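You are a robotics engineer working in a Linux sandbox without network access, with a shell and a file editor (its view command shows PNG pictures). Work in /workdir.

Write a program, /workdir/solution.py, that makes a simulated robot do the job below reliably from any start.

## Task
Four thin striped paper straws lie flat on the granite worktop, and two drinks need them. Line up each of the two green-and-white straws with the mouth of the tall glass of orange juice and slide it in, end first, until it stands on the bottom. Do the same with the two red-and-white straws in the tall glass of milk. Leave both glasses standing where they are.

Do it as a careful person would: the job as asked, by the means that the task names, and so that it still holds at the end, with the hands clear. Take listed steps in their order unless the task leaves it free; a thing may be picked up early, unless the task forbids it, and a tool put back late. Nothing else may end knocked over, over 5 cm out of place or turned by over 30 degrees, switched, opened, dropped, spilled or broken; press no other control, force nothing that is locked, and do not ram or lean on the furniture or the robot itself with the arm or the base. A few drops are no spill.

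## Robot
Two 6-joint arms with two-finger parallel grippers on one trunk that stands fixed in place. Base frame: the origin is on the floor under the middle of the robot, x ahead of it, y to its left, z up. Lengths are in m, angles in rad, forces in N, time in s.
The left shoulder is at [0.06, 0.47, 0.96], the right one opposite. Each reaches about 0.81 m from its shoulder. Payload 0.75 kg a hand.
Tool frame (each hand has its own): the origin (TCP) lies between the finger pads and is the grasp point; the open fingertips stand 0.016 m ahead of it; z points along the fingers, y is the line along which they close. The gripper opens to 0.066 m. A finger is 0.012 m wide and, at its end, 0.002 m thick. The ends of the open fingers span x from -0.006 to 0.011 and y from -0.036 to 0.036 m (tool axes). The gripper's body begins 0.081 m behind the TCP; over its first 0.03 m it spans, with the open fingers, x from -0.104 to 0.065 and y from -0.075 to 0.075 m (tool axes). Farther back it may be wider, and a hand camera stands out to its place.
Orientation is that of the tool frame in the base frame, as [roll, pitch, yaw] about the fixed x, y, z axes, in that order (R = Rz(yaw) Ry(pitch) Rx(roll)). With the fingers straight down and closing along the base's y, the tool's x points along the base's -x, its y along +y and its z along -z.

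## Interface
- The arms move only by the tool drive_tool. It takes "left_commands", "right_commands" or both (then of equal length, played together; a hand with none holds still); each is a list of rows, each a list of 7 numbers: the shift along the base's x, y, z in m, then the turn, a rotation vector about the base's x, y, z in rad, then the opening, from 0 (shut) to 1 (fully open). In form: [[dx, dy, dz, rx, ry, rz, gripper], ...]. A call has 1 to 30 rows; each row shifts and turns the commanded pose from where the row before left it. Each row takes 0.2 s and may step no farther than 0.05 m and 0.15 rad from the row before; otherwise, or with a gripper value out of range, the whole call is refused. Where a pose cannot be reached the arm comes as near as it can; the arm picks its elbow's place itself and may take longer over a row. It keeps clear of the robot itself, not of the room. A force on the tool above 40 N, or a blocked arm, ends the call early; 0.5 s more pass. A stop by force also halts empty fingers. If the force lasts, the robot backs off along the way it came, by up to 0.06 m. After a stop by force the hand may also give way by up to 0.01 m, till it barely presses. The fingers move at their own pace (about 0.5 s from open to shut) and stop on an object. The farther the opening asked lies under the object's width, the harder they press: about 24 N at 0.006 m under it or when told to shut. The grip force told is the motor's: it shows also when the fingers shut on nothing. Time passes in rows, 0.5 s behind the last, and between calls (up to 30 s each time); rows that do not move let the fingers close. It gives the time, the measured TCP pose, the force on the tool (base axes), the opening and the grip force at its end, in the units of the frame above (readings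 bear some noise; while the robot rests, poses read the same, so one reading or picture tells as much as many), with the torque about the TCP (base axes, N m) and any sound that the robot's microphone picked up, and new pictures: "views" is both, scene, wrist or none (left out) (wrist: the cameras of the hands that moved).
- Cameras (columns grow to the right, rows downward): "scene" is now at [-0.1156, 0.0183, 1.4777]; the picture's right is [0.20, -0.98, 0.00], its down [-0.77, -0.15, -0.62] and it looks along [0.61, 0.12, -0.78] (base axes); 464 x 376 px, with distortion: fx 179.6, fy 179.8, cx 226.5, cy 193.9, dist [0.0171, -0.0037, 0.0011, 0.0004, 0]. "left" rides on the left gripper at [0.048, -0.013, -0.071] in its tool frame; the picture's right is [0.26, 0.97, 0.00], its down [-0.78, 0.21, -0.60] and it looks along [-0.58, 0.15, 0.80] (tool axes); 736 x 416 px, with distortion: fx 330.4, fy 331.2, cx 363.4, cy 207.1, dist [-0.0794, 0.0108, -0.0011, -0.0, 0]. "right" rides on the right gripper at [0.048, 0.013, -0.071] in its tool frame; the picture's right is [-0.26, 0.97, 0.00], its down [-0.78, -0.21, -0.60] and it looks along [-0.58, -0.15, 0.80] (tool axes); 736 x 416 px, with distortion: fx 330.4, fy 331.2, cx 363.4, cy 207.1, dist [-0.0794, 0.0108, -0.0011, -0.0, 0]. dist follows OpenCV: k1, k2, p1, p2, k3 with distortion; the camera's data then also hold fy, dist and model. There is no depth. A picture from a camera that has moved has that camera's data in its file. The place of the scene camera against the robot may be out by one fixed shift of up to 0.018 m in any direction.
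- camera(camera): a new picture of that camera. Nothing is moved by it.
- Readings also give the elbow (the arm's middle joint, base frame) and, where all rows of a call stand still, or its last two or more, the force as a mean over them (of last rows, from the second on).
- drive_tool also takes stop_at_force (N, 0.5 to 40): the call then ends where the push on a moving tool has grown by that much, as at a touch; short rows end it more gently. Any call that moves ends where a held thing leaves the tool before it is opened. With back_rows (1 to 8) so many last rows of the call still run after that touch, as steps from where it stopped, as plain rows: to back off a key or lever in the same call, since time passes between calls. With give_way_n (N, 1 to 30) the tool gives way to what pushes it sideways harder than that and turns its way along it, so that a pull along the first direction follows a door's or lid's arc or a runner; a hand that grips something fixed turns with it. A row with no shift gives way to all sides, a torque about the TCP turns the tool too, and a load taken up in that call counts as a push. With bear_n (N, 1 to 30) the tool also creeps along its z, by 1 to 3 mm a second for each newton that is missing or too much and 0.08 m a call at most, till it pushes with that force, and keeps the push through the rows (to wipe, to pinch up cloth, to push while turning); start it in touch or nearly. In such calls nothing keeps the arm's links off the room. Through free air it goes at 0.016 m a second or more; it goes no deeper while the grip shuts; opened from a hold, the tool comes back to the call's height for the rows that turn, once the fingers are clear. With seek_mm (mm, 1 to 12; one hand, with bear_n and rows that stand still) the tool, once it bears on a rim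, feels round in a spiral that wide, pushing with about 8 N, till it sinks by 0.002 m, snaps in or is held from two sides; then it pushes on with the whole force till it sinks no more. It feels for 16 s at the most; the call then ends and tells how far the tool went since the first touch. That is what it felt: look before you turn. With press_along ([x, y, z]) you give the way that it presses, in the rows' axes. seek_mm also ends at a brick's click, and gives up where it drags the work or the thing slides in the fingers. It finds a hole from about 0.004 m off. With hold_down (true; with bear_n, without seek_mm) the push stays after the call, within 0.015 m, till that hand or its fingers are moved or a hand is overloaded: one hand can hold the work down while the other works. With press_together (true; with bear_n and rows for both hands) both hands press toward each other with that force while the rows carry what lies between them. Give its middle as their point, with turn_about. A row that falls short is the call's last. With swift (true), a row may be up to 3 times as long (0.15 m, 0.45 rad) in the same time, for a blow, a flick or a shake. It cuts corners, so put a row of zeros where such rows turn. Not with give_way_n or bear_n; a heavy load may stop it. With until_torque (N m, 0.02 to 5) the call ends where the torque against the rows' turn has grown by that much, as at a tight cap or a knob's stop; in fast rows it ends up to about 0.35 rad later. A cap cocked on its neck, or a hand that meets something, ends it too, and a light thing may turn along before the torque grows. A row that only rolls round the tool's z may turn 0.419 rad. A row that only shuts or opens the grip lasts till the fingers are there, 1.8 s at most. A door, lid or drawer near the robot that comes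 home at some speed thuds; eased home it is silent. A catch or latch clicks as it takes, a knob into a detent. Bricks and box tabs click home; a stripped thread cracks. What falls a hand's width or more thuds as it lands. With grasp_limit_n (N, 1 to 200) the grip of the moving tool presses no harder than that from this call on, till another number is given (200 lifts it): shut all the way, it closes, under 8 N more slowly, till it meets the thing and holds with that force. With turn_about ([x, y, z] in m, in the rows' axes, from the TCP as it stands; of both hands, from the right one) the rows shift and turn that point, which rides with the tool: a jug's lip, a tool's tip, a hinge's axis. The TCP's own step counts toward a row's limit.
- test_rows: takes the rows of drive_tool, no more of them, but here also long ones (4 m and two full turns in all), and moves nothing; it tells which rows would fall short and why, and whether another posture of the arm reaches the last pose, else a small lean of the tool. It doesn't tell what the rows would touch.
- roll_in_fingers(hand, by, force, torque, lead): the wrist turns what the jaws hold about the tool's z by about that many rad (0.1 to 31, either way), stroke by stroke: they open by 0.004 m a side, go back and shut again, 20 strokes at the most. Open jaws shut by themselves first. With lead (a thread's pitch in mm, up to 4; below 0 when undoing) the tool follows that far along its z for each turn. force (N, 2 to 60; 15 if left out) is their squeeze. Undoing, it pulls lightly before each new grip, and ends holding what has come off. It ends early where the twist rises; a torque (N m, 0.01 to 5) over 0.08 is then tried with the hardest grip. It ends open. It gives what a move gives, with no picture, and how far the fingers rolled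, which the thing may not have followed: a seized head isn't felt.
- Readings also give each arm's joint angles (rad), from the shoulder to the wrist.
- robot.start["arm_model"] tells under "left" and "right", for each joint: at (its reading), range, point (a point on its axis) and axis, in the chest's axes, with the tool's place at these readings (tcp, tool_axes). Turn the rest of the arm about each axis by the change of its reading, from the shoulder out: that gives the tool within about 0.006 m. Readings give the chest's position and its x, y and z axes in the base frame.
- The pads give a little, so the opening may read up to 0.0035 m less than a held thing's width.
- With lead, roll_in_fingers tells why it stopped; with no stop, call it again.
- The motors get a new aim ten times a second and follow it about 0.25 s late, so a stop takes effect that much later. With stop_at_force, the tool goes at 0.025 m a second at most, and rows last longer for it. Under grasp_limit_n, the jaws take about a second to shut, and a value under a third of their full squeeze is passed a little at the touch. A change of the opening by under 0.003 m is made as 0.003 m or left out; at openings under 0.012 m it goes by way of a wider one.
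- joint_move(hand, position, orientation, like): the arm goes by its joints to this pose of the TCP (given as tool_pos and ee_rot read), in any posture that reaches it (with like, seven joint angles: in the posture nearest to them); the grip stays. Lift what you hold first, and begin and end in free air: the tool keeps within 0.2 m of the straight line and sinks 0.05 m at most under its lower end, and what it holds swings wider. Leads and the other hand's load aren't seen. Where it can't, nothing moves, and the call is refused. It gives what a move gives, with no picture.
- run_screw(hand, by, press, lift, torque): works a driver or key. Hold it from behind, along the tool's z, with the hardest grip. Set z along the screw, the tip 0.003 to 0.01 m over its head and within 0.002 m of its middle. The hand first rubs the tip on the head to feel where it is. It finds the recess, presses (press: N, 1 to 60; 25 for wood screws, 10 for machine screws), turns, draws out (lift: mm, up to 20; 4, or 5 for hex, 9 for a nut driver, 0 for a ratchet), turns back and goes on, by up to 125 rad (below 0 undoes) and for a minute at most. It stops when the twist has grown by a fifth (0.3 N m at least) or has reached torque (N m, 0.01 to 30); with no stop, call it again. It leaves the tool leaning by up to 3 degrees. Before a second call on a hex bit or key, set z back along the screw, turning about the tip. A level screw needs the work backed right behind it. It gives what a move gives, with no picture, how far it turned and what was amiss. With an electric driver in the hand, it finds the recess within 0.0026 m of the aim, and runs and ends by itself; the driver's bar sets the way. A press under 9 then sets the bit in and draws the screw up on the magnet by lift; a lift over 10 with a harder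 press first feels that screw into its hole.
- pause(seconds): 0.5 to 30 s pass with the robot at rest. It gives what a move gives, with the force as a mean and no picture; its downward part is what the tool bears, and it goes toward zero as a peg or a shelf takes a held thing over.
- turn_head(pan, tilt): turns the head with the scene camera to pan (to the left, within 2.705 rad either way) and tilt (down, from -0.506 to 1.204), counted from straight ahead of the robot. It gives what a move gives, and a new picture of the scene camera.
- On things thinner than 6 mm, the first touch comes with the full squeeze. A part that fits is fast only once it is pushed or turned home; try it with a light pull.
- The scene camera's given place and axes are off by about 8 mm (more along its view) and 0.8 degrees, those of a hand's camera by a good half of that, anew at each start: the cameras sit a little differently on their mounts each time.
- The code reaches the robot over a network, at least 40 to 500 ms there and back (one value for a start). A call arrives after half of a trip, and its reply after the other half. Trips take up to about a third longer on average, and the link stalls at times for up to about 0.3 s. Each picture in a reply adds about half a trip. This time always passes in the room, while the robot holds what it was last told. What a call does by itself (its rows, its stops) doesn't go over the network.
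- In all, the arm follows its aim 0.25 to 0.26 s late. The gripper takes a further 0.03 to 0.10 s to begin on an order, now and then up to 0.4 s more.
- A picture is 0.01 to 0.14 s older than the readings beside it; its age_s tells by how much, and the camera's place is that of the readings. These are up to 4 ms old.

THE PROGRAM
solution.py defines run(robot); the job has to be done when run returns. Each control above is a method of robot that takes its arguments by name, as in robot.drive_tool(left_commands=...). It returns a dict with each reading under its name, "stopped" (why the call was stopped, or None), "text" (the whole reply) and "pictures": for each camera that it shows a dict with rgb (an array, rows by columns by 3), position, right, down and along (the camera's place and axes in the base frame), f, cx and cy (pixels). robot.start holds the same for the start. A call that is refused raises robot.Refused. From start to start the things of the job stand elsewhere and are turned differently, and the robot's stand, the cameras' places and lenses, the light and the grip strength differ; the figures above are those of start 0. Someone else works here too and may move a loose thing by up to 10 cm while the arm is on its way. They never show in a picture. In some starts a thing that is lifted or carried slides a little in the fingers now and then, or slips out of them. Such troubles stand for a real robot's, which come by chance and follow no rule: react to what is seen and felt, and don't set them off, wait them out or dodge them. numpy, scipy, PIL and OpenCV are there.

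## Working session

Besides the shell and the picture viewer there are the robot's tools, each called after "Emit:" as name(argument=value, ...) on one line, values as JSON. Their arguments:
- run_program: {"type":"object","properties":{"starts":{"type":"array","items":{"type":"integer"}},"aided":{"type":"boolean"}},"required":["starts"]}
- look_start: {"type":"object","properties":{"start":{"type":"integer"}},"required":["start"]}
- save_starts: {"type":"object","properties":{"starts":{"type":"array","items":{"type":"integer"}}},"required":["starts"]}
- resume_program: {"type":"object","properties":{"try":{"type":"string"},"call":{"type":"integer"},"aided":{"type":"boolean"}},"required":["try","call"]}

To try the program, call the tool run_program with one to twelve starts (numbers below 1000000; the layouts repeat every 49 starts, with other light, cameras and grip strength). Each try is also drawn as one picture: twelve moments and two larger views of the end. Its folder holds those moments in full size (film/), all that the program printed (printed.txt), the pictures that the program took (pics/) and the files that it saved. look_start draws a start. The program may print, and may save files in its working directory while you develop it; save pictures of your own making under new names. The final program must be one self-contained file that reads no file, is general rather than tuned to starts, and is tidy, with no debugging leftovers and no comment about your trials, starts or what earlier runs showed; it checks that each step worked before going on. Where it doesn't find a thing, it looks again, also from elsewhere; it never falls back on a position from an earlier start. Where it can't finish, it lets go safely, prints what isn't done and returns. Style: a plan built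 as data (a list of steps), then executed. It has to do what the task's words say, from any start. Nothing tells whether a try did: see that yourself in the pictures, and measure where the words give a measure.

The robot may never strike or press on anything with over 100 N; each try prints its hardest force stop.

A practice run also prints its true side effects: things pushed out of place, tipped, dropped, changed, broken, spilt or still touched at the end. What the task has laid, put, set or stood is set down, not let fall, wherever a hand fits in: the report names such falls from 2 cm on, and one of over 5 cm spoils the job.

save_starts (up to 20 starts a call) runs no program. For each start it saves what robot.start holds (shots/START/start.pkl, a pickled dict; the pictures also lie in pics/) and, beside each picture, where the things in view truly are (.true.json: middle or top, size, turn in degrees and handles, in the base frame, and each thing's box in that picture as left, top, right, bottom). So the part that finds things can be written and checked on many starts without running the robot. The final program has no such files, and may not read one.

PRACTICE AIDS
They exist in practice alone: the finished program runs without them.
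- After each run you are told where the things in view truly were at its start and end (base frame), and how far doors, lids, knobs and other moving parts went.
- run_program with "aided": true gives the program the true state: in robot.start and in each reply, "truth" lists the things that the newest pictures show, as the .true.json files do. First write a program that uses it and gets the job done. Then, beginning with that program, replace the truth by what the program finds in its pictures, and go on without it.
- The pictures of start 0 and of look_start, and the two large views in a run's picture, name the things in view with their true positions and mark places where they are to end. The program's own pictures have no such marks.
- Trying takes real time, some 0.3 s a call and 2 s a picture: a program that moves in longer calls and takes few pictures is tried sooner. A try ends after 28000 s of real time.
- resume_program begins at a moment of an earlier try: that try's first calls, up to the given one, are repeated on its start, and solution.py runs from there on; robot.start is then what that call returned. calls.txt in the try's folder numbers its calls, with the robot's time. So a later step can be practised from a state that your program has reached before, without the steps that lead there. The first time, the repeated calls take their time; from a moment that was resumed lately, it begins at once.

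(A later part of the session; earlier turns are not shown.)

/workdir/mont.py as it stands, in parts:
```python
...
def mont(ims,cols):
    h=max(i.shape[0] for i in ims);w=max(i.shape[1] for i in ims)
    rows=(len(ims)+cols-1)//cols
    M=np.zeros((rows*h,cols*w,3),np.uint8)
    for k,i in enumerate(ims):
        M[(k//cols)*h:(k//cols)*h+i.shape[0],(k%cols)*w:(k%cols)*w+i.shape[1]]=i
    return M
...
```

```bash
cd /workdir; ls; ls dev; cat dev/explib.py; cat dev/slam0.py
```

```text
dev
dump.py
lay.py
mont.py
pics
runs
shots
solution.py
start0
explib.py
kin.py
slam0.py
t1.py
t2.py
t3.py
t4.py
import numpy as np, pickle, cv2
from scipy.spatial.transform import Rotation as Rot
np.set_printoptions(precision=4,suppress=True,linewidth=160)
def rx(a): return Rot.from_rotvec([a,0,0]).as_matrix()
def ry(a): return Rot.from_rotvec([0,a,0]).as_matrix()
def rz(a): return Rot.from_rotvec([0,0,a]).as_matrix()
SH={'left':np.array([.06,.47,.96]),'right':np.array([.06,-.47,.96])}
SG={'left':-1,'right':1}
def fk(h,q):
    R=rz(q[0])@ry(q[1]);p=SH[h]+R@[.0595,0,.3]
    R=R@ry(q[2]);p=p+R@[0,0,.3]
    R=R@rz(q[3])@ry(q[4])@rz(q[5]);return p+R[:,2]*.2,R
def ik(h,p,R):
    w=p-.2*R[:,2]-SH[h];a=np.arctan2(w[1],w[0]);r=np.hypot(w[0],w[1]);d=np.linalg.norm(w)
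    L1=np.hypot(.0595,.3);o=np.arctan2(.0595,.3)
    c=(d*d-L1*L1-.09)/(2*L1*.3)
    if abs(c)>1: return []
    e=np.arccos(c);q1=np.arctan2(r,w[2])-np.arctan2(.3*np.sin(e),L1+.3*np.cos(e))-o;q2=e+o
    M=(rz(a)@ry(q1+q2)).T@R
    b=np.arccos(np.clip(M[2,2],-1,1));q3=np.arctan2(M[1,2],M[0,2]);q5=np.arctan2(M[2,1],-M[2,0])
    wr=lambda x:(x+np.pi)%(2*np.pi)-np.pi
    out=[np.array([a,q1,q2,q3,b,q5]),np.array([a,q1,q2,wr(q3+np.pi),-b,wr(q5+np.pi)])]
    return [q for q in out if abs(q[3])<3.0 and abs(q[5])<3.0 and 0<q[4]<2.17 and q[1]<1.2]
class A:
    def __init__(s,robot):
        s.r=robot;s.last=robot.start;s.cmd={h:s.pose(h) for h in SH};s.g={h:1. for h in SH};s.log=[]
    def pose(s,h): return np.array(s.last[h+'_tool_pos']),Rot.from_euler('xyz',s.last[h+'_ee_rot']).as_matrix()
    def q(s,h):
        j=s.last[h+'_joint angles'];k=SG[h];return np.array([k*j[0],j[1],j[3],k*j[4],j[5],k*j[6]])
    def path(s,h,poses,g=None,**kw):
        if g is not None: s.g[h]=g
        rows=[];p,R=s.cmd[h]
        for p2,R2 in poses:
            rows.append([*map(float,p2-p),*map(float,Rot.from_matrix(R2@R.T).as_rotvec()),float(s.g[h])]);p,R=p2,R2
        s.cmd[h]=(p,R)
        for i in range(0,len(rows),30):
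            s.last=s.r.drive_tool(**{h+'_commands':rows[i:i+30]},**kw)
        return s.last
    def line(s,h,p2,R2=None,g=None,step=.04,hold=0,**kw):
        p,R=s.cmd[h];p2=np.array(p2,float)
        if R2 is None: R2=R
        v=Rot.from_matrix(R2@R.T).as_rotvec();n=int(max(np.linalg.norm(p2-p)/step,np.linalg.norm(v)/.13))+1
        return s.path(h,[(p+(p2-p)*k/n,Rot.from_rotvec(v*k/n).as_matrix()@R) for k in range(1,n+1)]+[(p2,R2)]*hold,g,**kw)
    def joints(s,h,p2,R2,g=None,pick=None,**kw):
        qn=s.q(h);q0=min(ik(h,*s.cmd[h]) or [qn],key=lambda q:np.abs(q-qn).sum());c=ik(h,np.array(p2,float),R2)
        q1=min(c,key=pick or (lambda q:np.abs(q-q0).sum()))
        n=1
        while True:
            P=[fk(h,q0+(q1-q0)*k/n) for k in range(n+1)]
            if all(np.linalg.norm(a[0]-b[0])<.04 and Rot.from_matrix(a[1]@b[1].T).magnitude()<.13 for a,b in zip(P,P[1:])): break
            n+=1
        r=s.path(h,P[1:],g,**kw);print('  q want',q1,'got',s.q(h));return r
    def rep(s,h,tag=''):
        p,R=s.pose(h);pc,Rc=s.cmd[h]
        print(tag,h,'t %.1f'%s.last['t'],'p',p,'err mm',((p-pc)*1e3).round(1),'deg',np.degrees(Rot.from_matrix(R@Rc.T).as_rotvec()).round(1),'F',s.last[h+'_contact_force'],'op',s.last[h+'_opening'],s.last[h+'_grasp_force'],s.last['stopped'])
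    def shot(s,c,tag=''):
        r=s.r.camera(camera=c);d=dict(r['pictures'][c]);d['cam']=c;d['tag']=tag;d['truth']=r.get('truth')
        d['read']={k:v for k,v in s.last.items() if k not in('pictures',)};d['keys']=list(r.keys());s.log.append(d);return d
    def save(s): pickle.dump(s.log,open('log.pkl','wb'))
DOWN=np.diag([-1.,1,-1])
import numpy as np,cv2,pickle,time,sys
from scipy.spatial.transform import Rotation as Rot
from scipy.optimize import least_squares
np.set_printoptions(precision=4,suppress=True,linewidth=160)
TOP=.9; CELL=.001; X0,Y0,NX,NY=.15,-.65,800,1400
class View:
    def __init__(s,pic):
        s.rgb=pic['rgb'];s.p0=np.array(pic['position'],float)
        s.R0=Rot.from_matrix(np.array([pic['right'],pic['down'],pic['along']]).T).as_matrix()
        s.p,s.R=s.p0.copy(),s.R0.copy()
        s.K=np.array([[pic['f'],0,pic['cx']],[0,pic.get('fy',pic['f']),pic['cy']],[0,0,1]]);s.dist=np.array(pic['dist'],float)
        g=np.log(cv2.cvtColor(s.rgb,cv2.COLOR_RGB2GRAY).astype(np.float32)+12)
        s.g=g
        hp=cv2.GaussianBlur(g,(0,0),1.0)-cv2.GaussianBlur(g,(0,0),4)
        e=cv2.medianBlur(np.clip(np.abs(hp)*1000,0,255).astype(np.uint8),15)
        br=cv2.medianBlur(s.rgb.max(2),11)
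        m=(e>12)&(br>0.45*np.percentile(br,85))
        s.mask=cv2.erode(m.astype(np.uint8),np.ones((7,7),np.uint8),borderValue=0)
    def project(s,P):
        c=(P-s.p)@s.R;z=np.maximum(c[...,2],1e-4);x=c[...,0]/z;y=c[...,1]/z
        r=np.minimum(x*x+y*y,4);k1,k2,p1,p2,_=s.dist;k=1+r*(k1+k2*r)
        return np.stack([s.K[0,0]*(x*k+2*p1*x*y+p2*(r+2*x*x))+s.K[0,2],s.K[1,1]*(y*k+p1*(r+2*y*y)+2*p2*x*y)+s.K[1,2]],-1)
    def cam(s,P):
        c=(P-s.p)@s.R;return c/np.linalg.norm(c,axis=-1,keepdims=True)
    def ortho(s):
        gx,gy=np.meshgrid(X0+CELL*np.arange(NX),Y0+CELL*np.arange(NY),indexing='ij')
        P=np.stack([gx,gy,np.full_like(gx,TOP)],-1);uv=s.project(P).astype(np.float32)
        d=np.linalg.norm(P-s.p,axis=-1);res=d*d/(s.p[2]-TOP)/s.K[0,0]
        m=(cv2.remap(s.mask,uv,None,cv2.INTER_NEAREST)>0)&(res<.0035)
        o=cv2.remap(s.g,uv,None,cv2.INTER_CUBIC);w=m.astype(np.float32)
        nb=lambda t:cv2.GaussianBlur(o*w,(0,0),t)/(cv2.GaussianBlur(w,(0,0),t)+1e-6)
        s.o=(nb(1.2)-nb(7))*w;s.m=m;s.col=cv2.remap(s.rgb,uv,None,cv2.INTER_LINEAR)
def match(a,b,rad,half=16,step=24,thr=.55):
    out=[];full=cv2.erode(a.m.astype(np.uint8),np.ones((2*half-5,2*half-5),np.uint8))
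    for i in range(half+rad,NX-half-rad,step):
        for j in range(half+rad,NY-half-rad,step):
            if not full[i,j] or not b.m[i,j]: continue
            c=cv2.matchTemplate(b.o[i-half-rad:i+half+rad+1,j-half-rad:j+half+rad+1],a.o[i-half:i+half+1,j-half:j+half+1],cv2.TM_CCOEFF_NORMED)
            u,v=np.unravel_index(np.argmax(c),c.shape)
            if c[u,v]<thr or min(u,v)==0 or max(u,v)==2*rad: continue
            du=.5*(c[u-1,v]-c[u+1,v])/(c[u-1,v]-2*c[u,v]+c[u+1,v]-1e-9);dv=.5*(c[u,v-1]-c[u,v+1])/(c[u,v-1]-2*c[u,v]+c[u,v+1]-1e-9)
            out.append([i,j,i+u-rad+du,j+v-rad+dv])
    if len(out)<8: return None
    out=np.array(out);H,inl=cv2.findHomography(out[:,:2],out[:,2:],cv2.RANSAC,2.)
    if H is None or inl.sum()<8: return None
    out=out[inl.ravel()>0];W=lambda q:np.c_[X0+CELL*q[:,0],Y0+CELL*q[:,1],np.full(len(q),TOP)]
    return a.cam(W(out[:,:2])),b.cam(W(out[:,2:]))
def adjust(V,pairs,extra=None):
    def poses(x): return [(v.p0+x[6*i:6*i+3],Rot.from_rotvec(x[6*i+3:6*i+6]).as_matrix()@v.R0) for i,v in enumerate(V)]
    def hit(pr,r):
        d=r@pr[1].T;return (pr[0]+d*((TOP-pr[0][2])/d[:,2:]))[:,:2]
    def f(x):
        P=poses(x);res=[(x.reshape(-1,6)/[.01,.01,.01,.06,.06,.06]).ravel()]
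        for i,j,ra,rb in pairs: res.append(((hit(P[i],ra)-hit(P[j],rb))/.0007*.35/(P[i][0][2]+P[j][0][2]-2*TOP)*2).ravel())
        return np.concatenate(res)
    x=np.concatenate([np.r_[v.p-v.p0,Rot.from_matrix(v.R@v.R0.T).as_rotvec()] for v in V])
    r=least_squares(f,x,loss='soft_l1',x_scale=.01,max_nfev=12)
    for v,(p,R) in zip(V,poses(r.x)): v.p,v.R=p,R
    print('rms',np.sqrt(np.mean(r.fun[6*len(V):]**2))*.7,len(r.fun))
def solve(V):
    for rad in (55,8,4):
        for v in V: v.ortho()
        pairs=[]
        for i in range(len(V)):
            for j in range(i):
                m=match(V[i],V[j],rad)
                if m: pairs.append((i,j,m[0][::max(1,len(m[0])//25)],m[1][::max(1,len(m[0])//25)]))
        print(len(pairs),'pairs');adjust(V,pairs)
if __name__=='__main__':
    L=pickle.load(open(sys.argv[1],'rb'));idx=[1,2,3,4,5,6,7,8,9,14,15,16,17,18,19,20,21,22]
    V=[View(L[i]) for i in idx];t=time.time();solve(V);print(time.time()-t)
    for i,v in zip(idx,V):
        h=L[i]['cam'];Rt=Rot.from_euler('xyz',L[i]['read'][h+'_ee_rot']).as_matrix();pt=np.array(L[i]['read'][h+'_tool_pos'])
        dR=v.R@v.R0.T;w=Rot.from_matrix(dR).as_rotvec();tcp=v.p+dR@(pt-v.p0)
        print(i,h,'cam mm',((v.p-v.p0)*1e3).round(1),'tcp mm',((tcp-pt)*1e3).round(1),'deg base',np.degrees(w).round(1),'tool',np.degrees(Rt.T@w).round(1),np.round(L[i]['read'][h+'_joint angles'],1))
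    pickle.dump([(i,v.p,v.R) for i,v in zip(idx,V)],open('/tmp/poses.pkl','wb'))
    acc=np.zeros((NX,NY,3));w=np.zeros((NX,NY))
    for v in V: v.ortho();acc+=v.col*v.m[...,None];w+=v.m
    im=(acc/np.maximum(w,1)[...,None]).astype(np.uint8)[...,::-1].copy()
    for t in [(0.55,0.25,-90),(0.458,0.277,126),(0.355,-0.049,-107),(0.604,-0.235,-162)]:
        for sg in(-1,1):
            e=np.array(t[:2])+sg*.0985*np.array([np.cos(np.radians(t[2])),np.sin(np.radians(t[2]))]);cv2.circle(im,(int((e[1]-Y0)/CELL),int((e[0]-X0)/CELL)),3,(255,0,255),-1)
    cv2.imwrite('/tmp/m.png',im[::-1,::-1])
```

```bash
cd /workdir; cat solution.py | sed -n '/^def run/,$p'; cat dev/t4.py; cat lay.py; cat mont.py; ls runs
```

```text
def run(robot):
    a=A(robot)
    for h,k in (('left',1),('right',-1)):
        a.line(h,a.cmd[h][0]+[0,0,.05])
        a.joints(h,[.22,.5*k,1.2],DOWN)
    a.last=robot.turn_head(pan=0,tilt=.62);a.log.append(dict(a.last['pictures']['scene'],cam='scene',tag='clear',truth=a.last.get('truth')))
    for h,k in (('left',1),('right',-1)):
        for s in SURVEY:
            a.joints(h,*pose(h,*s));a.shot(h,'survey')
        a.joints(h,*pose(h,.33,.3,1.17,0,.3))
        for s in MORE:
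            a.joints(h,*pose(h,*s));a.shot(h,'more')
        a.joints(h,[.22,.5*k,1.2],DOWN,g=1.)
    a.save()
import sys;sys.path.insert(0,'dev');sys.path.insert(0,'.')
from explib import *
from scipy.optimize import least_squares
def qq(h,r):
    j=r[h+'_joint angles'];k=SG[h];return np.array([k*j[0],j[1],j[3],k*j[4],j[5],k*j[6]])
def model(h,o,x):
    q=qq(h,o['read']);pt=np.array(o['read'][h+'_tool_pos']);Rt=Rot.from_euler('xyz',o['read'][h+'_ee_rot']).as_matrix()
    mp=(o['p0']-pt)@Rt;mR=Rt.T@o['R0'];p,R=fk(h,q+x[:6])
    return p+R@(mp+x[6:9])+x[12:15],R@Rot.from_rotvec(x[9:12]).as_matrix()@mR
for s in (1,8,15,21,27,42):
    O=pickle.load(open(f'/tmp/cal{s}.pkl','rb'))
    for h in SH:
        A=[o for o in O if o['h']==h and o['n']>=12]
        def res(x,B):
            r=[]
            for o in B:
                p,R=model(h,o,x);r.append(np.r_[(o['p']-p)*1e3,np.degrees(Rot.from_matrix(o['R']@R.T).as_rotvec())])
            return np.array(r)
        sg=np.r_[[.02,.02,.02,.05,.05,.07],[.004]*3,[.008]*3,[.003]*3]
        for name,B in (('surv',[o for o in A if o['tag']=='survey']),('all',A)):
            x=least_squares(lambda x:np.r_[x/sg,(res(x,B)/[1.5,1.5,1.5,.4,.4,.4]).ravel()],np.zeros(15),x_scale=.01).x
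            r=res(x,A);print(s,h[0],name,len(A),np.degrees(x[:6]).round(1),(x[6:9]*1e3).round(0),np.degrees(x[9:12]).round(1),(x[12:]*1e3).round(0),'max',np.abs(r).max(0).round(1))
        if s==15: print(r.round(1))
import json,pickle,numpy as np
def layout(s):
    best=None
    th=json.load(open(f'shots/{s}/pics/000_scene.true.json'))['things']
    st=[t for t in th if t['name']=='paper straw']; gl=[t for t in th if t['name']=='glass']
    return st,gl,th
if __name__=='__main__':
  for s in range(49):
    st,gl,th=layout(s)
    L=np.array([.06,.47]);R=np.array([.06,-.47])
    g=[np.array(t['top'][:2]) for t in gl]
    out=f'{s:2d} '
    if len(g)==2:
        out+='juice L%.2f R%.2f milk L%.2f R%.2f gap %.3f |'%(np.linalg.norm(g[0]-L),np.linalg.norm(g[0]-R),np.linalg.norm(g[1]-L),np.linalg.norm(g[1]-R),np.linalg.norm(g[0]-g[1]))
    for i,t in enumerate(st):
        c=np.array(t['centre'][:2]);d=np.array([np.cos(np.radians(t['yaw'])),np.sin(np.radians(t['yaw']))])
        S=L if i<2 else R
        e=[c+d*.078,c-d*.078]
        k=int(np.argmin([np.linalg.norm(x-S) for x in e]))
        r=e[k]-S; dd=-d if k==0 else d
        ang=np.degrees(np.arccos(dd@r/np.linalg.norm(r)))
        out+=' (%.2f a%2.0f g%.2f)'%(np.linalg.norm(r),ang,min(np.linalg.norm(e[k]-x) for x in g))
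    dr=[t['handles'][0] for t in th if t['name']=='top island storage unit drawer']
    print(out,dr[0][:2] if dr else '')
import pickle,numpy as np,cv2,sys
def mont(ims,cols):
    h=max(i.shape[0] for i in ims);w=max(i.shape[1] for i in ims)
    rows=(len(ims)+cols-1)//cols
    M=np.zeros((rows*h,cols*w,3),np.uint8)
    for k,i in enumerate(ims):
        M[(k//cols)*h:(k//cols)*h+i.shape[0],(k%cols)*w:(k%cols)*w+i.shape[1]]=i
    return M
if __name__=='__main__':
    ims=[]
    for s in [1,3,4,8,15,20]:
        st=pickle.load(open(f'shots/{s}/start.pkl','rb'))
        im=st['pictures']['scene']['rgb'][20:260,80:400]
        ims.append(cv2.resize(im,None,fx=2.2,fy=2.2,interpolation=cv2.INTER_CUBIC)[...,::-1])
    cv2.imwrite('/tmp/m.png',mont(ims,2))
    ims=[]
    for s in [1,2,8,14]:
        st=pickle.load(open(f'shots/{s}/start.pkl','rb'))
        ims+= [st['pictures'][c]['rgb'][...,::-1] for c in ['right','left']]
    cv2.imwrite('/tmp/m2.png',mont(ims,2))
004_start0
005_start0
006_start0
007_start0
008_start0
009_start0
010_start1
010_start15
010_start21
010_start27
010_start42
010_start8
```

```bash
cd /workdir; python lay.py; cat dev/t1.py; python -c "
import pickle
L=pickle.load(open('runs/010_start1/log.pkl','rb'))
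print({k:v for k,v in L[1].items() if k not in ('rgb','truth','read')})
print({k:v for k,v in L[1]['read'].items() if k not in ('truth',)})
print(L[1]['truth'])
st=pickle.load(open('shots/3/start.pkl','rb'))
print(st.keys()); print(st['arm_model'])
"
```

```text
 0 juice L0.62 R0.87 milk L0.64 R0.58 gap 0.286 | (0.51 a74 g0.14) (0.38 a34 g0.25) (0.44 a21 g0.14) (0.51 a 6 g0.24) [0.307, -0.12]
 1 juice L0.67 R0.69 milk L0.64 R0.55 gap 0.148 | (0.41 a46 g0.23) (0.44 a44 g0.21) (0.34 a61 g0.28) (0.58 a62 g0.26) [0.257, -0.17]
 2 juice L0.66 R0.70 milk L0.80 R0.72 gap 0.140 | (0.46 a96 g0.35) (0.33 a 4 g0.34) (0.51 a58 g0.21) (0.39 a40 g0.31) [0.257, -0.12]
 3  (0.44 a11 g0.28) (0.47 a 0 g0.20) (0.46 a32 g0.24) (0.45 a76 g0.33) [0.257, -0.07]
 4 juice L0.68 R0.87 milk L0.79 R0.74 gap 0.196 | (0.45 a95 g0.24) (0.57 a47 g0.22) (0.34 a35 g0.41) (0.42 a74 g0.40) [0.307, -0.17]
 5 juice L0.66 R0.84 milk L0.74 R0.67 gap 0.197 | (0.46 a81 g0.27) (0.33 a69 g0.34) (0.38 a43 g0.33) (0.49 a27 g0.26) [0.257, -0.02]
 6 juice L0.71 R0.77 milk L0.77 R0.68 gap 0.120 | (0.40 a77 g0.36) (0.52 a81 g0.30) (0.42 a12 g0.27) (0.45 a52 g0.23) [0.307, -0.12]
 7 juice L0.69 R0.72 milk L0.81 R0.71 gap 0.121 | (0.41 a47 g0.28) (0.44 a73 g0.31) (0.41 a92 g0.32) (0.58 a66 g0.24) [0.257, -0.22]
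 8 juice L0.66 R0.81 milk L0.67 R0.63 gap 0.180 | (0.51 a73 g0.17) (0.49 a84 g0.18) (0.49 a40 g0.23) (0.65 a80 g0.22) [0.257, -0.12]
 9 juice L0.58 R0.69 milk L0.70 R0.72 gap 0.125 | (0.32 a46 g0.29) (0.53 a87 g0.07) (0.48 a41 g0.22) (0.51 a68 g0.29) [0.257, -0.07]
10  (0.45 a28 g0.26) (0.47 a97 g0.23) (0.41 a36 g0.31) (0.49 a70 g0.34) [0.257, -0.12]
11 juice L0.62 R0.79 milk L0.82 R0.66 gap 0.252 | (0.43 a71 g0.24) (0.42 a39 g0.21) (0.51 a68 g0.18) (0.53 a53 g0.14) [0.257, -0.17]
12  (0.59 a52 g0.12) (0.41 a27 g0.21) (0.50 a50 g0.18) (0.41 a14 g0.27) [0.307, -0.12]
13 juice L0.63 R0.74 milk L0.77 R0.67 gap 0.161 | (0.46 a72 g0.26) (0.37 a92 g0.27) (0.48 a61 g0.21) (0.51 a14 g0.16) [0.257, -0.12]
14 juice L0.55 R0.77 milk L0.70 R0.69 gap 0.169 | (0.34 a78 g0.24) (0.41 a51 g0.25) (0.53 a90 g0.27) (0.43 a76 g0.34) [0.257, -0.12]
15 juice L0.64 R0.63 milk L0.85 R0.69 gap 0.218 | (0.55 a31 g0.13) (0.34 a56 g0.33) (0.48 a91 g0.21) (0.47 a20 g0.23) [0.257, -0.17]
16 juice L0.58 R0.85 milk L0.75 R0.72 gap 0.239 | (0.35 a58 g0.25) (0.30 a63 g0.28) (0.36 a59 g0.39) (0.36 a39 g0.36) [0.257, -0.12]
17 juice L0.60 R0.79 milk L0.69 R0.57 gap 0.230 | (0.46 a66 g0.16) (0.39 a87 g0.26) (0.52 a50 g0.08) (0.47 a87 g0.31) [0.257, -0.12]
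18 juice L0.58 R0.61 milk L0.68 R0.64 gap 0.112 | (0.47 a36 g0.26) (0.37 a93 g0.36) (0.38 a40 g0.24) (0.41 a57 g0.24) [0.257, -0.12]
19 juice L0.63 R0.83 milk L0.76 R0.65 gap 0.234 | (0.51 a97 g0.17) (0.37 a77 g0.28) (0.43 a77 g0.32) (0.40 a48 g0.25) [0.257, -0.12]
20 juice L0.70 R0.84 milk L0.69 R0.59 gap 0.256 | (0.50 a65 g0.20) (0.44 a31 g0.27) (0.40 a82 g0.22) (0.46 a47 g0.28) [0.307, -0.12]
21 juice L0.81 R0.69 milk L0.67 R0.54 gap 0.203 | (0.58 a54 g0.11) (0.40 a60 g0.29) (0.39 a44 g0.15) (0.47 a 8 g0.25) [0.257, -0.22]
22 juice L0.61 R0.89 milk L0.67 R0.74 gap 0.171 | (0.44 a87 g0.22) (0.36 a81 g0.27) (0.55 a63 g0.20) (0.62 a83 g0.15) [0.257, -0.07]
23 juice L0.66 R0.65 milk L0.80 R0.73 gap 0.147 | (0.46 a72 g0.34) (0.30 a61 g0.36) (0.51 a29 g0.16) (0.34 a28 g0.32) [0.257, -0.12]
24 juice L0.66 R0.80 milk L0.76 R0.73 gap 0.135 | (0.34 a69 g0.33) (0.30 a26 g0.37) (0.54 a45 g0.20) (0.54 a32 g0.19) [0.257, -0.07]
25 juice L0.71 R0.79 milk L0.81 R0.71 gap 0.139 | (0.54 a25 g0.18) (0.38 a76 g0.33) (0.46 a 6 g0.26) (0.42 a31 g0.35) [0.307, -0.17]
26 juice L0.67 R0.76 milk L0.89 R0.68 gap 0.255 | (0.39 a53 g0.28) (0.54 a46 g0.30) (0.43 a91 g0.33) (0.38 a73 g0.30) [0.257, -0.22]
27 juice L0.56 R0.70 milk L0.65 R0.65 gap 0.101 | (0.51 a43 g0.06) (0.29 a32 g0.27) (0.37 a55 g0.29) (0.39 a78 g0.37) [0.257, -0.12]
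28 juice L0.52 R0.66 milk L0.74 R0.72 gap 0.227 | (0.45 a61 g0.11) (0.30 a26 g0.22) (0.57 a57 g0.09) (0.40 a 5 g0.33) [0.257, -0.12]
29 juice L0.69 R0.70 milk L0.83 R0.61 gap 0.181 | (0.52 a87 g0.32) (0.52 a88 g0.16) (0.48 a74 g0.23) (0.34 a42 g0.28) [0.307, -0.17]
30 juice L0.66 R0.82 milk L0.70 R0.75 gap 0.091 | (0.49 a64 g0.17) (0.28 a24 g0.38) (0.50 a83 g0.25) (0.40 a65 g0.35) [0.257, -0.12]
31 juice L0.69 R0.87 milk L0.78 R0.74 gap 0.174 | (0.45 a44 g0.25) (0.61 a89 g0.21) (0.52 a88 g0.26) (0.51 a15 g0.26) 
32 juice L0.62 R0.83 milk L0.70 R0.71 gap 0.157 | (0.49 a48 g0.13) (0.46 a87 g0.29) (0.41 a52 g0.30) (0.53 a66 g0.18) [0.257, -0.12]
33 juice L0.64 R0.86 milk L0.73 R0.73 gap 0.178 | (0.50 a79 g0.22) (0.45 a48 g0.19) (0.61 a97 g0.15) (0.38 a 3 g0.34) [0.307, -0.07]
34 juice L0.65 R0.78 milk L0.75 R0.62 gap 0.191 | (0.43 a58 g0.26) (0.32 a80 g0.34) (0.31 a43 g0.31) (0.44 a20 g0.18) [0.257, -0.12]
35 juice L0.65 R0.82 milk L0.72 R0.72 gap 0.129 | (0.53 a32 g0.12) (0.43 a81 g0.22) (0.54 a69 g0.18) (0.48 a88 g0.30) [0.307, -0.07]
36 juice L0.67 R0.74 milk L0.61 R0.61 gap 0.146 | (0.28 a 4 g0.37) (0.40 a26 g0.21) (0.40 a30 g0.21) (0.49 a98 g0.37) [0.257, -0.12]
37 juice L0.62 R0.87 milk L0.69 R0.66 gap 0.227 | (0.49 a51 g0.13) (0.40 a91 g0.25) (0.51 a17 g0.16) (0.39 a78 g0.28) [0.257, -0.12]
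38 juice L0.63 R0.83 milk L0.74 R0.67 gap 0.202 | (0.45 a78 g0.25) (0.42 a87 g0.25) (0.42 a63 g0.25) (0.44 a58 g0.25) [0.257, -0.07]
39 juice L0.74 R0.76 milk L0.58 R0.59 gap 0.241 | (0.45 a76 g0.36) (0.42 a33 g0.16) (0.36 a50 g0.25) (0.49 a23 g0.25) [0.257, -0.12]
40 juice L0.53 R0.63 milk L0.71 R0.65 gap 0.183 | (0.36 a60 g0.24) (0.40 a60 g0.25) (0.33 a43 g0.31) (0.51 a34 g0.16) [0.257, -0.12]
41 juice L0.64 R0.71 milk L0.68 R0.62 gap 0.096 | (0.35 a46 g0.31) (0.56 a96 g0.22) (0.39 a50 g0.23) (0.45 a31 g0.20) [0.257, -0.22]
42 juice L0.67 R0.73 milk L0.69 R0.51 gap 0.219 | (0.48 a22 g0.23) (0.47 a82 g0.23) (0.41 a39 g0.11) (0.46 a39 g0.06) [0.257, -0.12]
43 juice L0.56 R0.71 milk L0.63 R0.58 gap 0.137 | (0.44 a69 g0.23) (0.38 a20 g0.18) (0.48 a85 g0.10) (0.34 a 4 g0.29) [0.257, -0.17]
44 juice L0.66 R0.77 milk L0.66 R0.66 gap 0.119 | (0.51 a74 g0.24) (0.48 a57 g0.21) (0.45 a34 g0.21) (0.38 a21 g0.34) [0.307, -0.12]
45 juice L0.49 R0.82 milk L0.67 R0.73 gap 0.205 | (0.33 a43 g0.23) (0.40 a41 g0.12) (0.41 a55 g0.32) (0.36 a31 g0.44) [0.257, -0.12]
46 juice L0.68 R0.76 milk L0.68 R0.63 gap 0.124 | (0.50 a57 g0.18) (0.37 a102 g0.33) (0.37 a87 g0.27) (0.51 a25 g0.20) [0.257, -0.12]
47 juice L0.68 R0.90 milk L0.65 R0.75 gap 0.156 | (0.45 a72 g0.30) (0.40 a28 g0.25) (0.54 a77 g0.25) (0.50 a23 g0.30) [0.307, -0.12]
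48 juice L0.63 R0.69 milk L0.76 R0.60 gap 0.160 | (0.52 a59 g0.12) (0.33 a85 g0.30) (0.57 a51 g0.11) (0.37 a40 g0.26) [0.257, -0.12]
import sys;sys.path.insert(0,'dev');sys.path.insert(0,'.')
from slam0 import *
from mont import mont
def spheres(h):
    S=[]
    for s in(-1,1):
        S+=[(.002,s*(h+.001),.009,.009),(.002,s*(h+.005),-.008,.014),(0,s*(h+.009),-.028,.02),(-.012,s*(h+.013),-.052,.02),(.012,s*(h+.013),-.052,.02),(-.015,s*(h+.016),-.072,.022),(.015,s*(h+.016),-.072,.022)]
        S+=[(x,s*y,-.098,.024) for x in(-.015,.015) for y in(.02,.055)]
    S+=[(.052,0,-.082,.026),(-.085,0,-.11,.036),(-.045,0,-.12,.03),(0,0,-.14,.04),(0,0,-.18,.04),(0,0,-.21,.04)]
    return np.array(S)
L=pickle.load(open('runs/005_start0/log.pkl','rb'));P={i:(p,R) for i,p,R in pickle.load(open('/tmp/poses.pkl','rb'))}
M=pickle.load(open('runs/007_start0/log.pkl','rb'))
ims=[]
for i in (4,9):
    d=M[i];v=View(d);Rt=Rot.from_euler('xyz',d['read']['right_ee_rot']).as_matrix()
    v.R=Rot.from_rotvec(Rt@np.radians([.5,1.2,-2.5])).as_matrix()@v.R0; v.p=v.p0+Rt@[.009,0,0]
    Rl=Rot.from_euler('xyz',d['read']['left_ee_rot']).as_matrix()@Rot.from_rotvec(np.radians([0,0,3.5])).as_matrix();S=spheres(d['read']['left_opening']/2)
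    W=S[:,:3]@Rl.T+d['read']['left_tool_pos'];im=cv2.resize(np.clip(255*(d['rgb']/255.)**.6,0,255).astype(np.uint8)[...,::-1],None,fx=3,fy=3)
    uv=v.project(W)
    for c,w,s in zip(uv,W,S): cv2.circle(im,tuple((c*3).astype(int)),int(3*330*s[3]/((w-v.p)@v.R[:,2])),(0,255,255),1)
    c=(uv.mean(0)*3).astype(int);ims.append(im[max(0,c[1]-330):c[1]+330,max(0,c[0]-360):c[0]+360])
for i in (7,9):
    d=L[i];v=View(d);Rt=Rot.from_euler('xyz',d['read']['left_ee_rot']).as_matrix();o=(v.p0-d['read']['left_tool_pos'])@Rt;h=d['read']['left_opening']/2
    uu,vv=np.meshgrid(np.arange(736),np.arange(416));n=cv2.undistortPoints(np.c_[uu.ravel(),vv.ravel()].astype(np.float32)[:,None],v.K,v.dist)[:,0]
    dr=np.c_[n,np.ones(len(n))];dr/=np.linalg.norm(dr,axis=1)[:,None];dr=dr@v.R0.T@Rt;hid=np.zeros(len(dr),bool)
    for t in np.arange(.01,.125,.004):
        q=o+t*dr;b=.018-q[:,2];y=np.abs(q[:,1])-h
        hid|=(b>0)&(np.abs(q[:,0]-.002)<.009+.33*b)&(y>-.002)&(y<.006+.4*b)
    im=d['rgb'][...,::-1].copy();cs,_=cv2.findContours(hid.reshape(416,736).astype(np.uint8),cv2.RETR_LIST,cv2.CHAIN_APPROX_NONE);cv2.drawContours(im,cs,-1,(0,255,255),1);ims.append(im)
cv2.imwrite('/tmp/m.png',np.vstack([mont(ims[:2]+[np.zeros((2,736,3),np.uint8)],3)[:,:1472],mont(ims[2:],2)]))
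{'position': array([0.2149, 0.3778, 1.2542]), 'right': array([-0.2028,  0.9782, -0.0457]), 'down': array([0.7575, 0.1862, 0.6258]), 'along': array([ 0.6206,  0.0923, -0.7787]), 'f': 330.4, 'cx': 363.4, 'cy': 207.1, 'fy': 331.2, 'dist': array([-0.0794,  0.0108, -0.0011, -0.    ,  0.    ]), 'model': 'radial', 'age_s': 0.092, 'cam': 'left', 'tag': 'survey', 'keys': ['stopped', 'text', 'taken', 'truth', 'pictures']}
{'stopped': None, 'text': "t: 12.7\nleft_tool_pos: [0.266, 0.3868, 1.1848]\nleft_ee_rot: [-3.108, 0.044, 3.088]\nleft_contact_force: [-6.7, 3.2, -8.8]\nleft_wrist_torque: [0.07, 0.4, -0.08]\nleft_opening: 0.0659\nleft_grasp_force: 0.0\nleft_joint angles: [0.368, -0.398, 0.0, 1.539, 0.019, 1.948, 0.319]\nleft_elbow: [0.0031, 0.4918, 1.26]\nright_tool_pos: [0.2221, -0.4996, 1.2037]\nright_ee_rot: [3.128, -0.002, 3.138]\nright_contact_force: [7.4, -0.7, 8.9]\nright_wrist_torque: [-0.18, -0.22, -0.14]\nright_opening: 0.0659\nright_grasp_force: 0.1\nright_joint angles: [-0.197, -0.504, 0.0, 1.543, 0.016, 2.108, -0.187]\nright_elbow: [-0.031, -0.4521, 1.2509]\nleft joints allow a turn about the tool's z of: [3.316, -2.618]\nchest position: [-0.0, -0.0001, 0.9602]\nchest axes: [[1.0, 0.0, 0.0], [0.0, 1.0, 0.0], [0.0, 0.0, 1.0]]\nhead pan, tilt: [0.0, 0.618]", 't': 12.7, 'left_tool_pos': [0.266, 0.3868, 1.1848], 'left_ee_rot': [-3.108, 0.044, 3.088], 'left_contact_force': [-6.7, 3.2, -8.8], 'left_wrist_torque': [0.07, 0.4, -0.08], 'left_opening': 0.0659, 'left_grasp_force': 0.0, 'left_joint angles': [0.368, -0.398, 0.0, 1.539, 0.019, 1.948, 0.319], 'left_elbow': [0.0031, 0.4918, 1.26], 'right_tool_pos': [0.2221, -0.4996, 1.2037], 'right_ee_rot': [3.128, -0.002, 3.138], 'right_contact_force': [7.4, -0.7, 8.9], 'right_wrist_torque': [-0.18, -0.22, -0.14], 'right_opening':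 0.0659, 'right_grasp_force': 0.1, 'right_joint angles': [-0.197, -0.504, 0.0, 1.543, 0.016, 2.108, -0.187], 'right_elbow': [-0.031, -0.4521, 1.2509], "left joints allow a turn about the tool's z of": [3.316, -2.618], 'chest position': [-0.0, -0.0001, 0.9602], 'chest axes': [[1.0, 0.0, 0.0], [0.0, 1.0, 0.0], [0.0, 0.0, 1.0]], 'head pan, tilt': [0.0, 0.618]}
[{'name': 'paper straw', 'centre': [0.381, 0.133, 0.903], 'size': [0.197, 0.006, 0.006], 'yaw': 173.0, 'tilt': 0, 'foot_top_z': [0.9, 0.906]}, {'name': 'glass', 'top': [0.554, 0.013, 0.914], 'size': [0.041, 0.041], 'yaw': -47.0}, {'name': 'paper straw', 'centre': [0.327, 0.049, 0.903], 'size': [0.197, 0.006, 0.006], 'yaw': -20.0, 'tilt': 0, 'foot_top_z': [0.9, 0.906]}, {'name': 'paper straw', 'centre': [0.374, -0.251, 0.903], 'size': [0.197, 0.006, 0.006], 'yaw': -94.0, 'tilt': 0, 'foot_top_z': [0.9, 0.906]}, {'name': 'glass', 'top': [0.421, -0.053, 0.914], 'size': [0.041, 0.041], 'yaw': 67.0}, {'name': 'paper straw', 'centre': [0.601, -0.175, 0.903], 'size': [0.197, 0.006, 0.006], 'yaw': 84.0, 'tilt': 0, 'foot_top_z': [0.9, 0.906]}]
dict_keys(['stopped', 'text', 't', 'left_tool_pos', 'left_ee_rot', 'left_contact_force', 'left_wrist_torque', 'left_opening', 'left_grasp_force', 'left_joint angles', 'left_elbow', 'right_tool_pos', 'right_ee_rot', 'right_contact_force', 'right_wrist_torque', 'right_opening', 'right_grasp_force', 'right_joint angles', 'right_elbow', 'chest position', 'chest axes', 'head pan, tilt', 'pictures', 'arm_model'])
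{'left': {'at': [-0.87703, 0.04974, 0.0, 1.41145, -0.00052, 1.71636, -0.87685], 'range': [[-3.05433, 3.05433], [-1.81514, 1.22173], [0.0, 0.0], [0.03491, 3.10669], [-3.05433, 3.05433], [-1.8326, 2.19911], [-3.05433, 3.05433]], 'point': [[0.06, 0.47, -0.048], [0.06, 0.47, 0.0], [0.06, 0.47, 0.0], [0.1076, 0.5272, 0.2967], [0.2347, 0.68, 0.3185], [0.2982, 0.7565, 0.3295], [0.2958, 0.7536, 0.2248]], 'axis': [[0.0, 0.0, -1.0], [-0.7689, 0.6394, 0.0], [0.0, 0.0, 0.0], [-0.7689, 0.6394, 0.0], [-0.6356, -0.7643, -0.1094], [-0.7689, 0.6394, 0.0006], [0.0235, 0.0273, 0.9994]], 'slides': [False, False, False, False, False, False, False], 'tcp': [0.2936, 0.751, 0.1299], 'tool_axes': [[-0.9997, -0.0007, 0.0227], [-0.0014, 0.9996, -0.0273], [-0.0227, -0.0273, -0.9994]]}, 'right': {'at': [1.06989, 0.45082, 0.0, 0.79796, 0.0007, 1.9045, 1.06552], 'range': [[-3.05433, 3.05433], [-1.81514, 1.22173], [0.0, 0.0], [0.03491, 3.10669], [-3.05433, 3.05433], [-1.8326, 2.19911], [-3.05433, 3.05433]], 'point': [[0.06, -0.47, -0.0481], [0.06, -0.47, 0.0], [0.06, -0.47, 0.0], [0.1485, -0.3083, 0.2441], [0.2396, -0.1419, 0.3074], [0.2851, -0.0587, 0.339], [0.2845, -0.0597, 0.2343]], 'axis': [[0.0, 0.0, 1.0], [-0.8772, 0.4802, 0.0], [0.0, 0.0, 0.0], [-0.8772, 0.4802, 0.0], [0.4555, 0.8321, 0.3165], [-0.8773, 0.4799, 0.0007], [-0.0063, -0.0099, -0.9999]], 'slides': [False, False, False, False, False, False, False], 'tcp': [0.284, -0.0607, 0.1393], 'tool_axes': [[-1.0, -0.0038, 0.0055], [-0.0038, 0.9999, -0.0099], [-0.0055, -0.0099, -0.9999]]}}
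```

```bash
cd /workdir; python -c "
import pickle,cv2,numpy as np
from mont import mont
L=pickle.load(open('runs/010_start42/log.pkl','rb'))
ims=[l['rgb'][...,::-1] for l in L if l['tag']=='survey']
cv2.imwrite('/tmp/m.png',mont([ims[i] for i in [0,5,1,6,2,7,3,8,4,9]],2))
"
```

```text
(no output)
```

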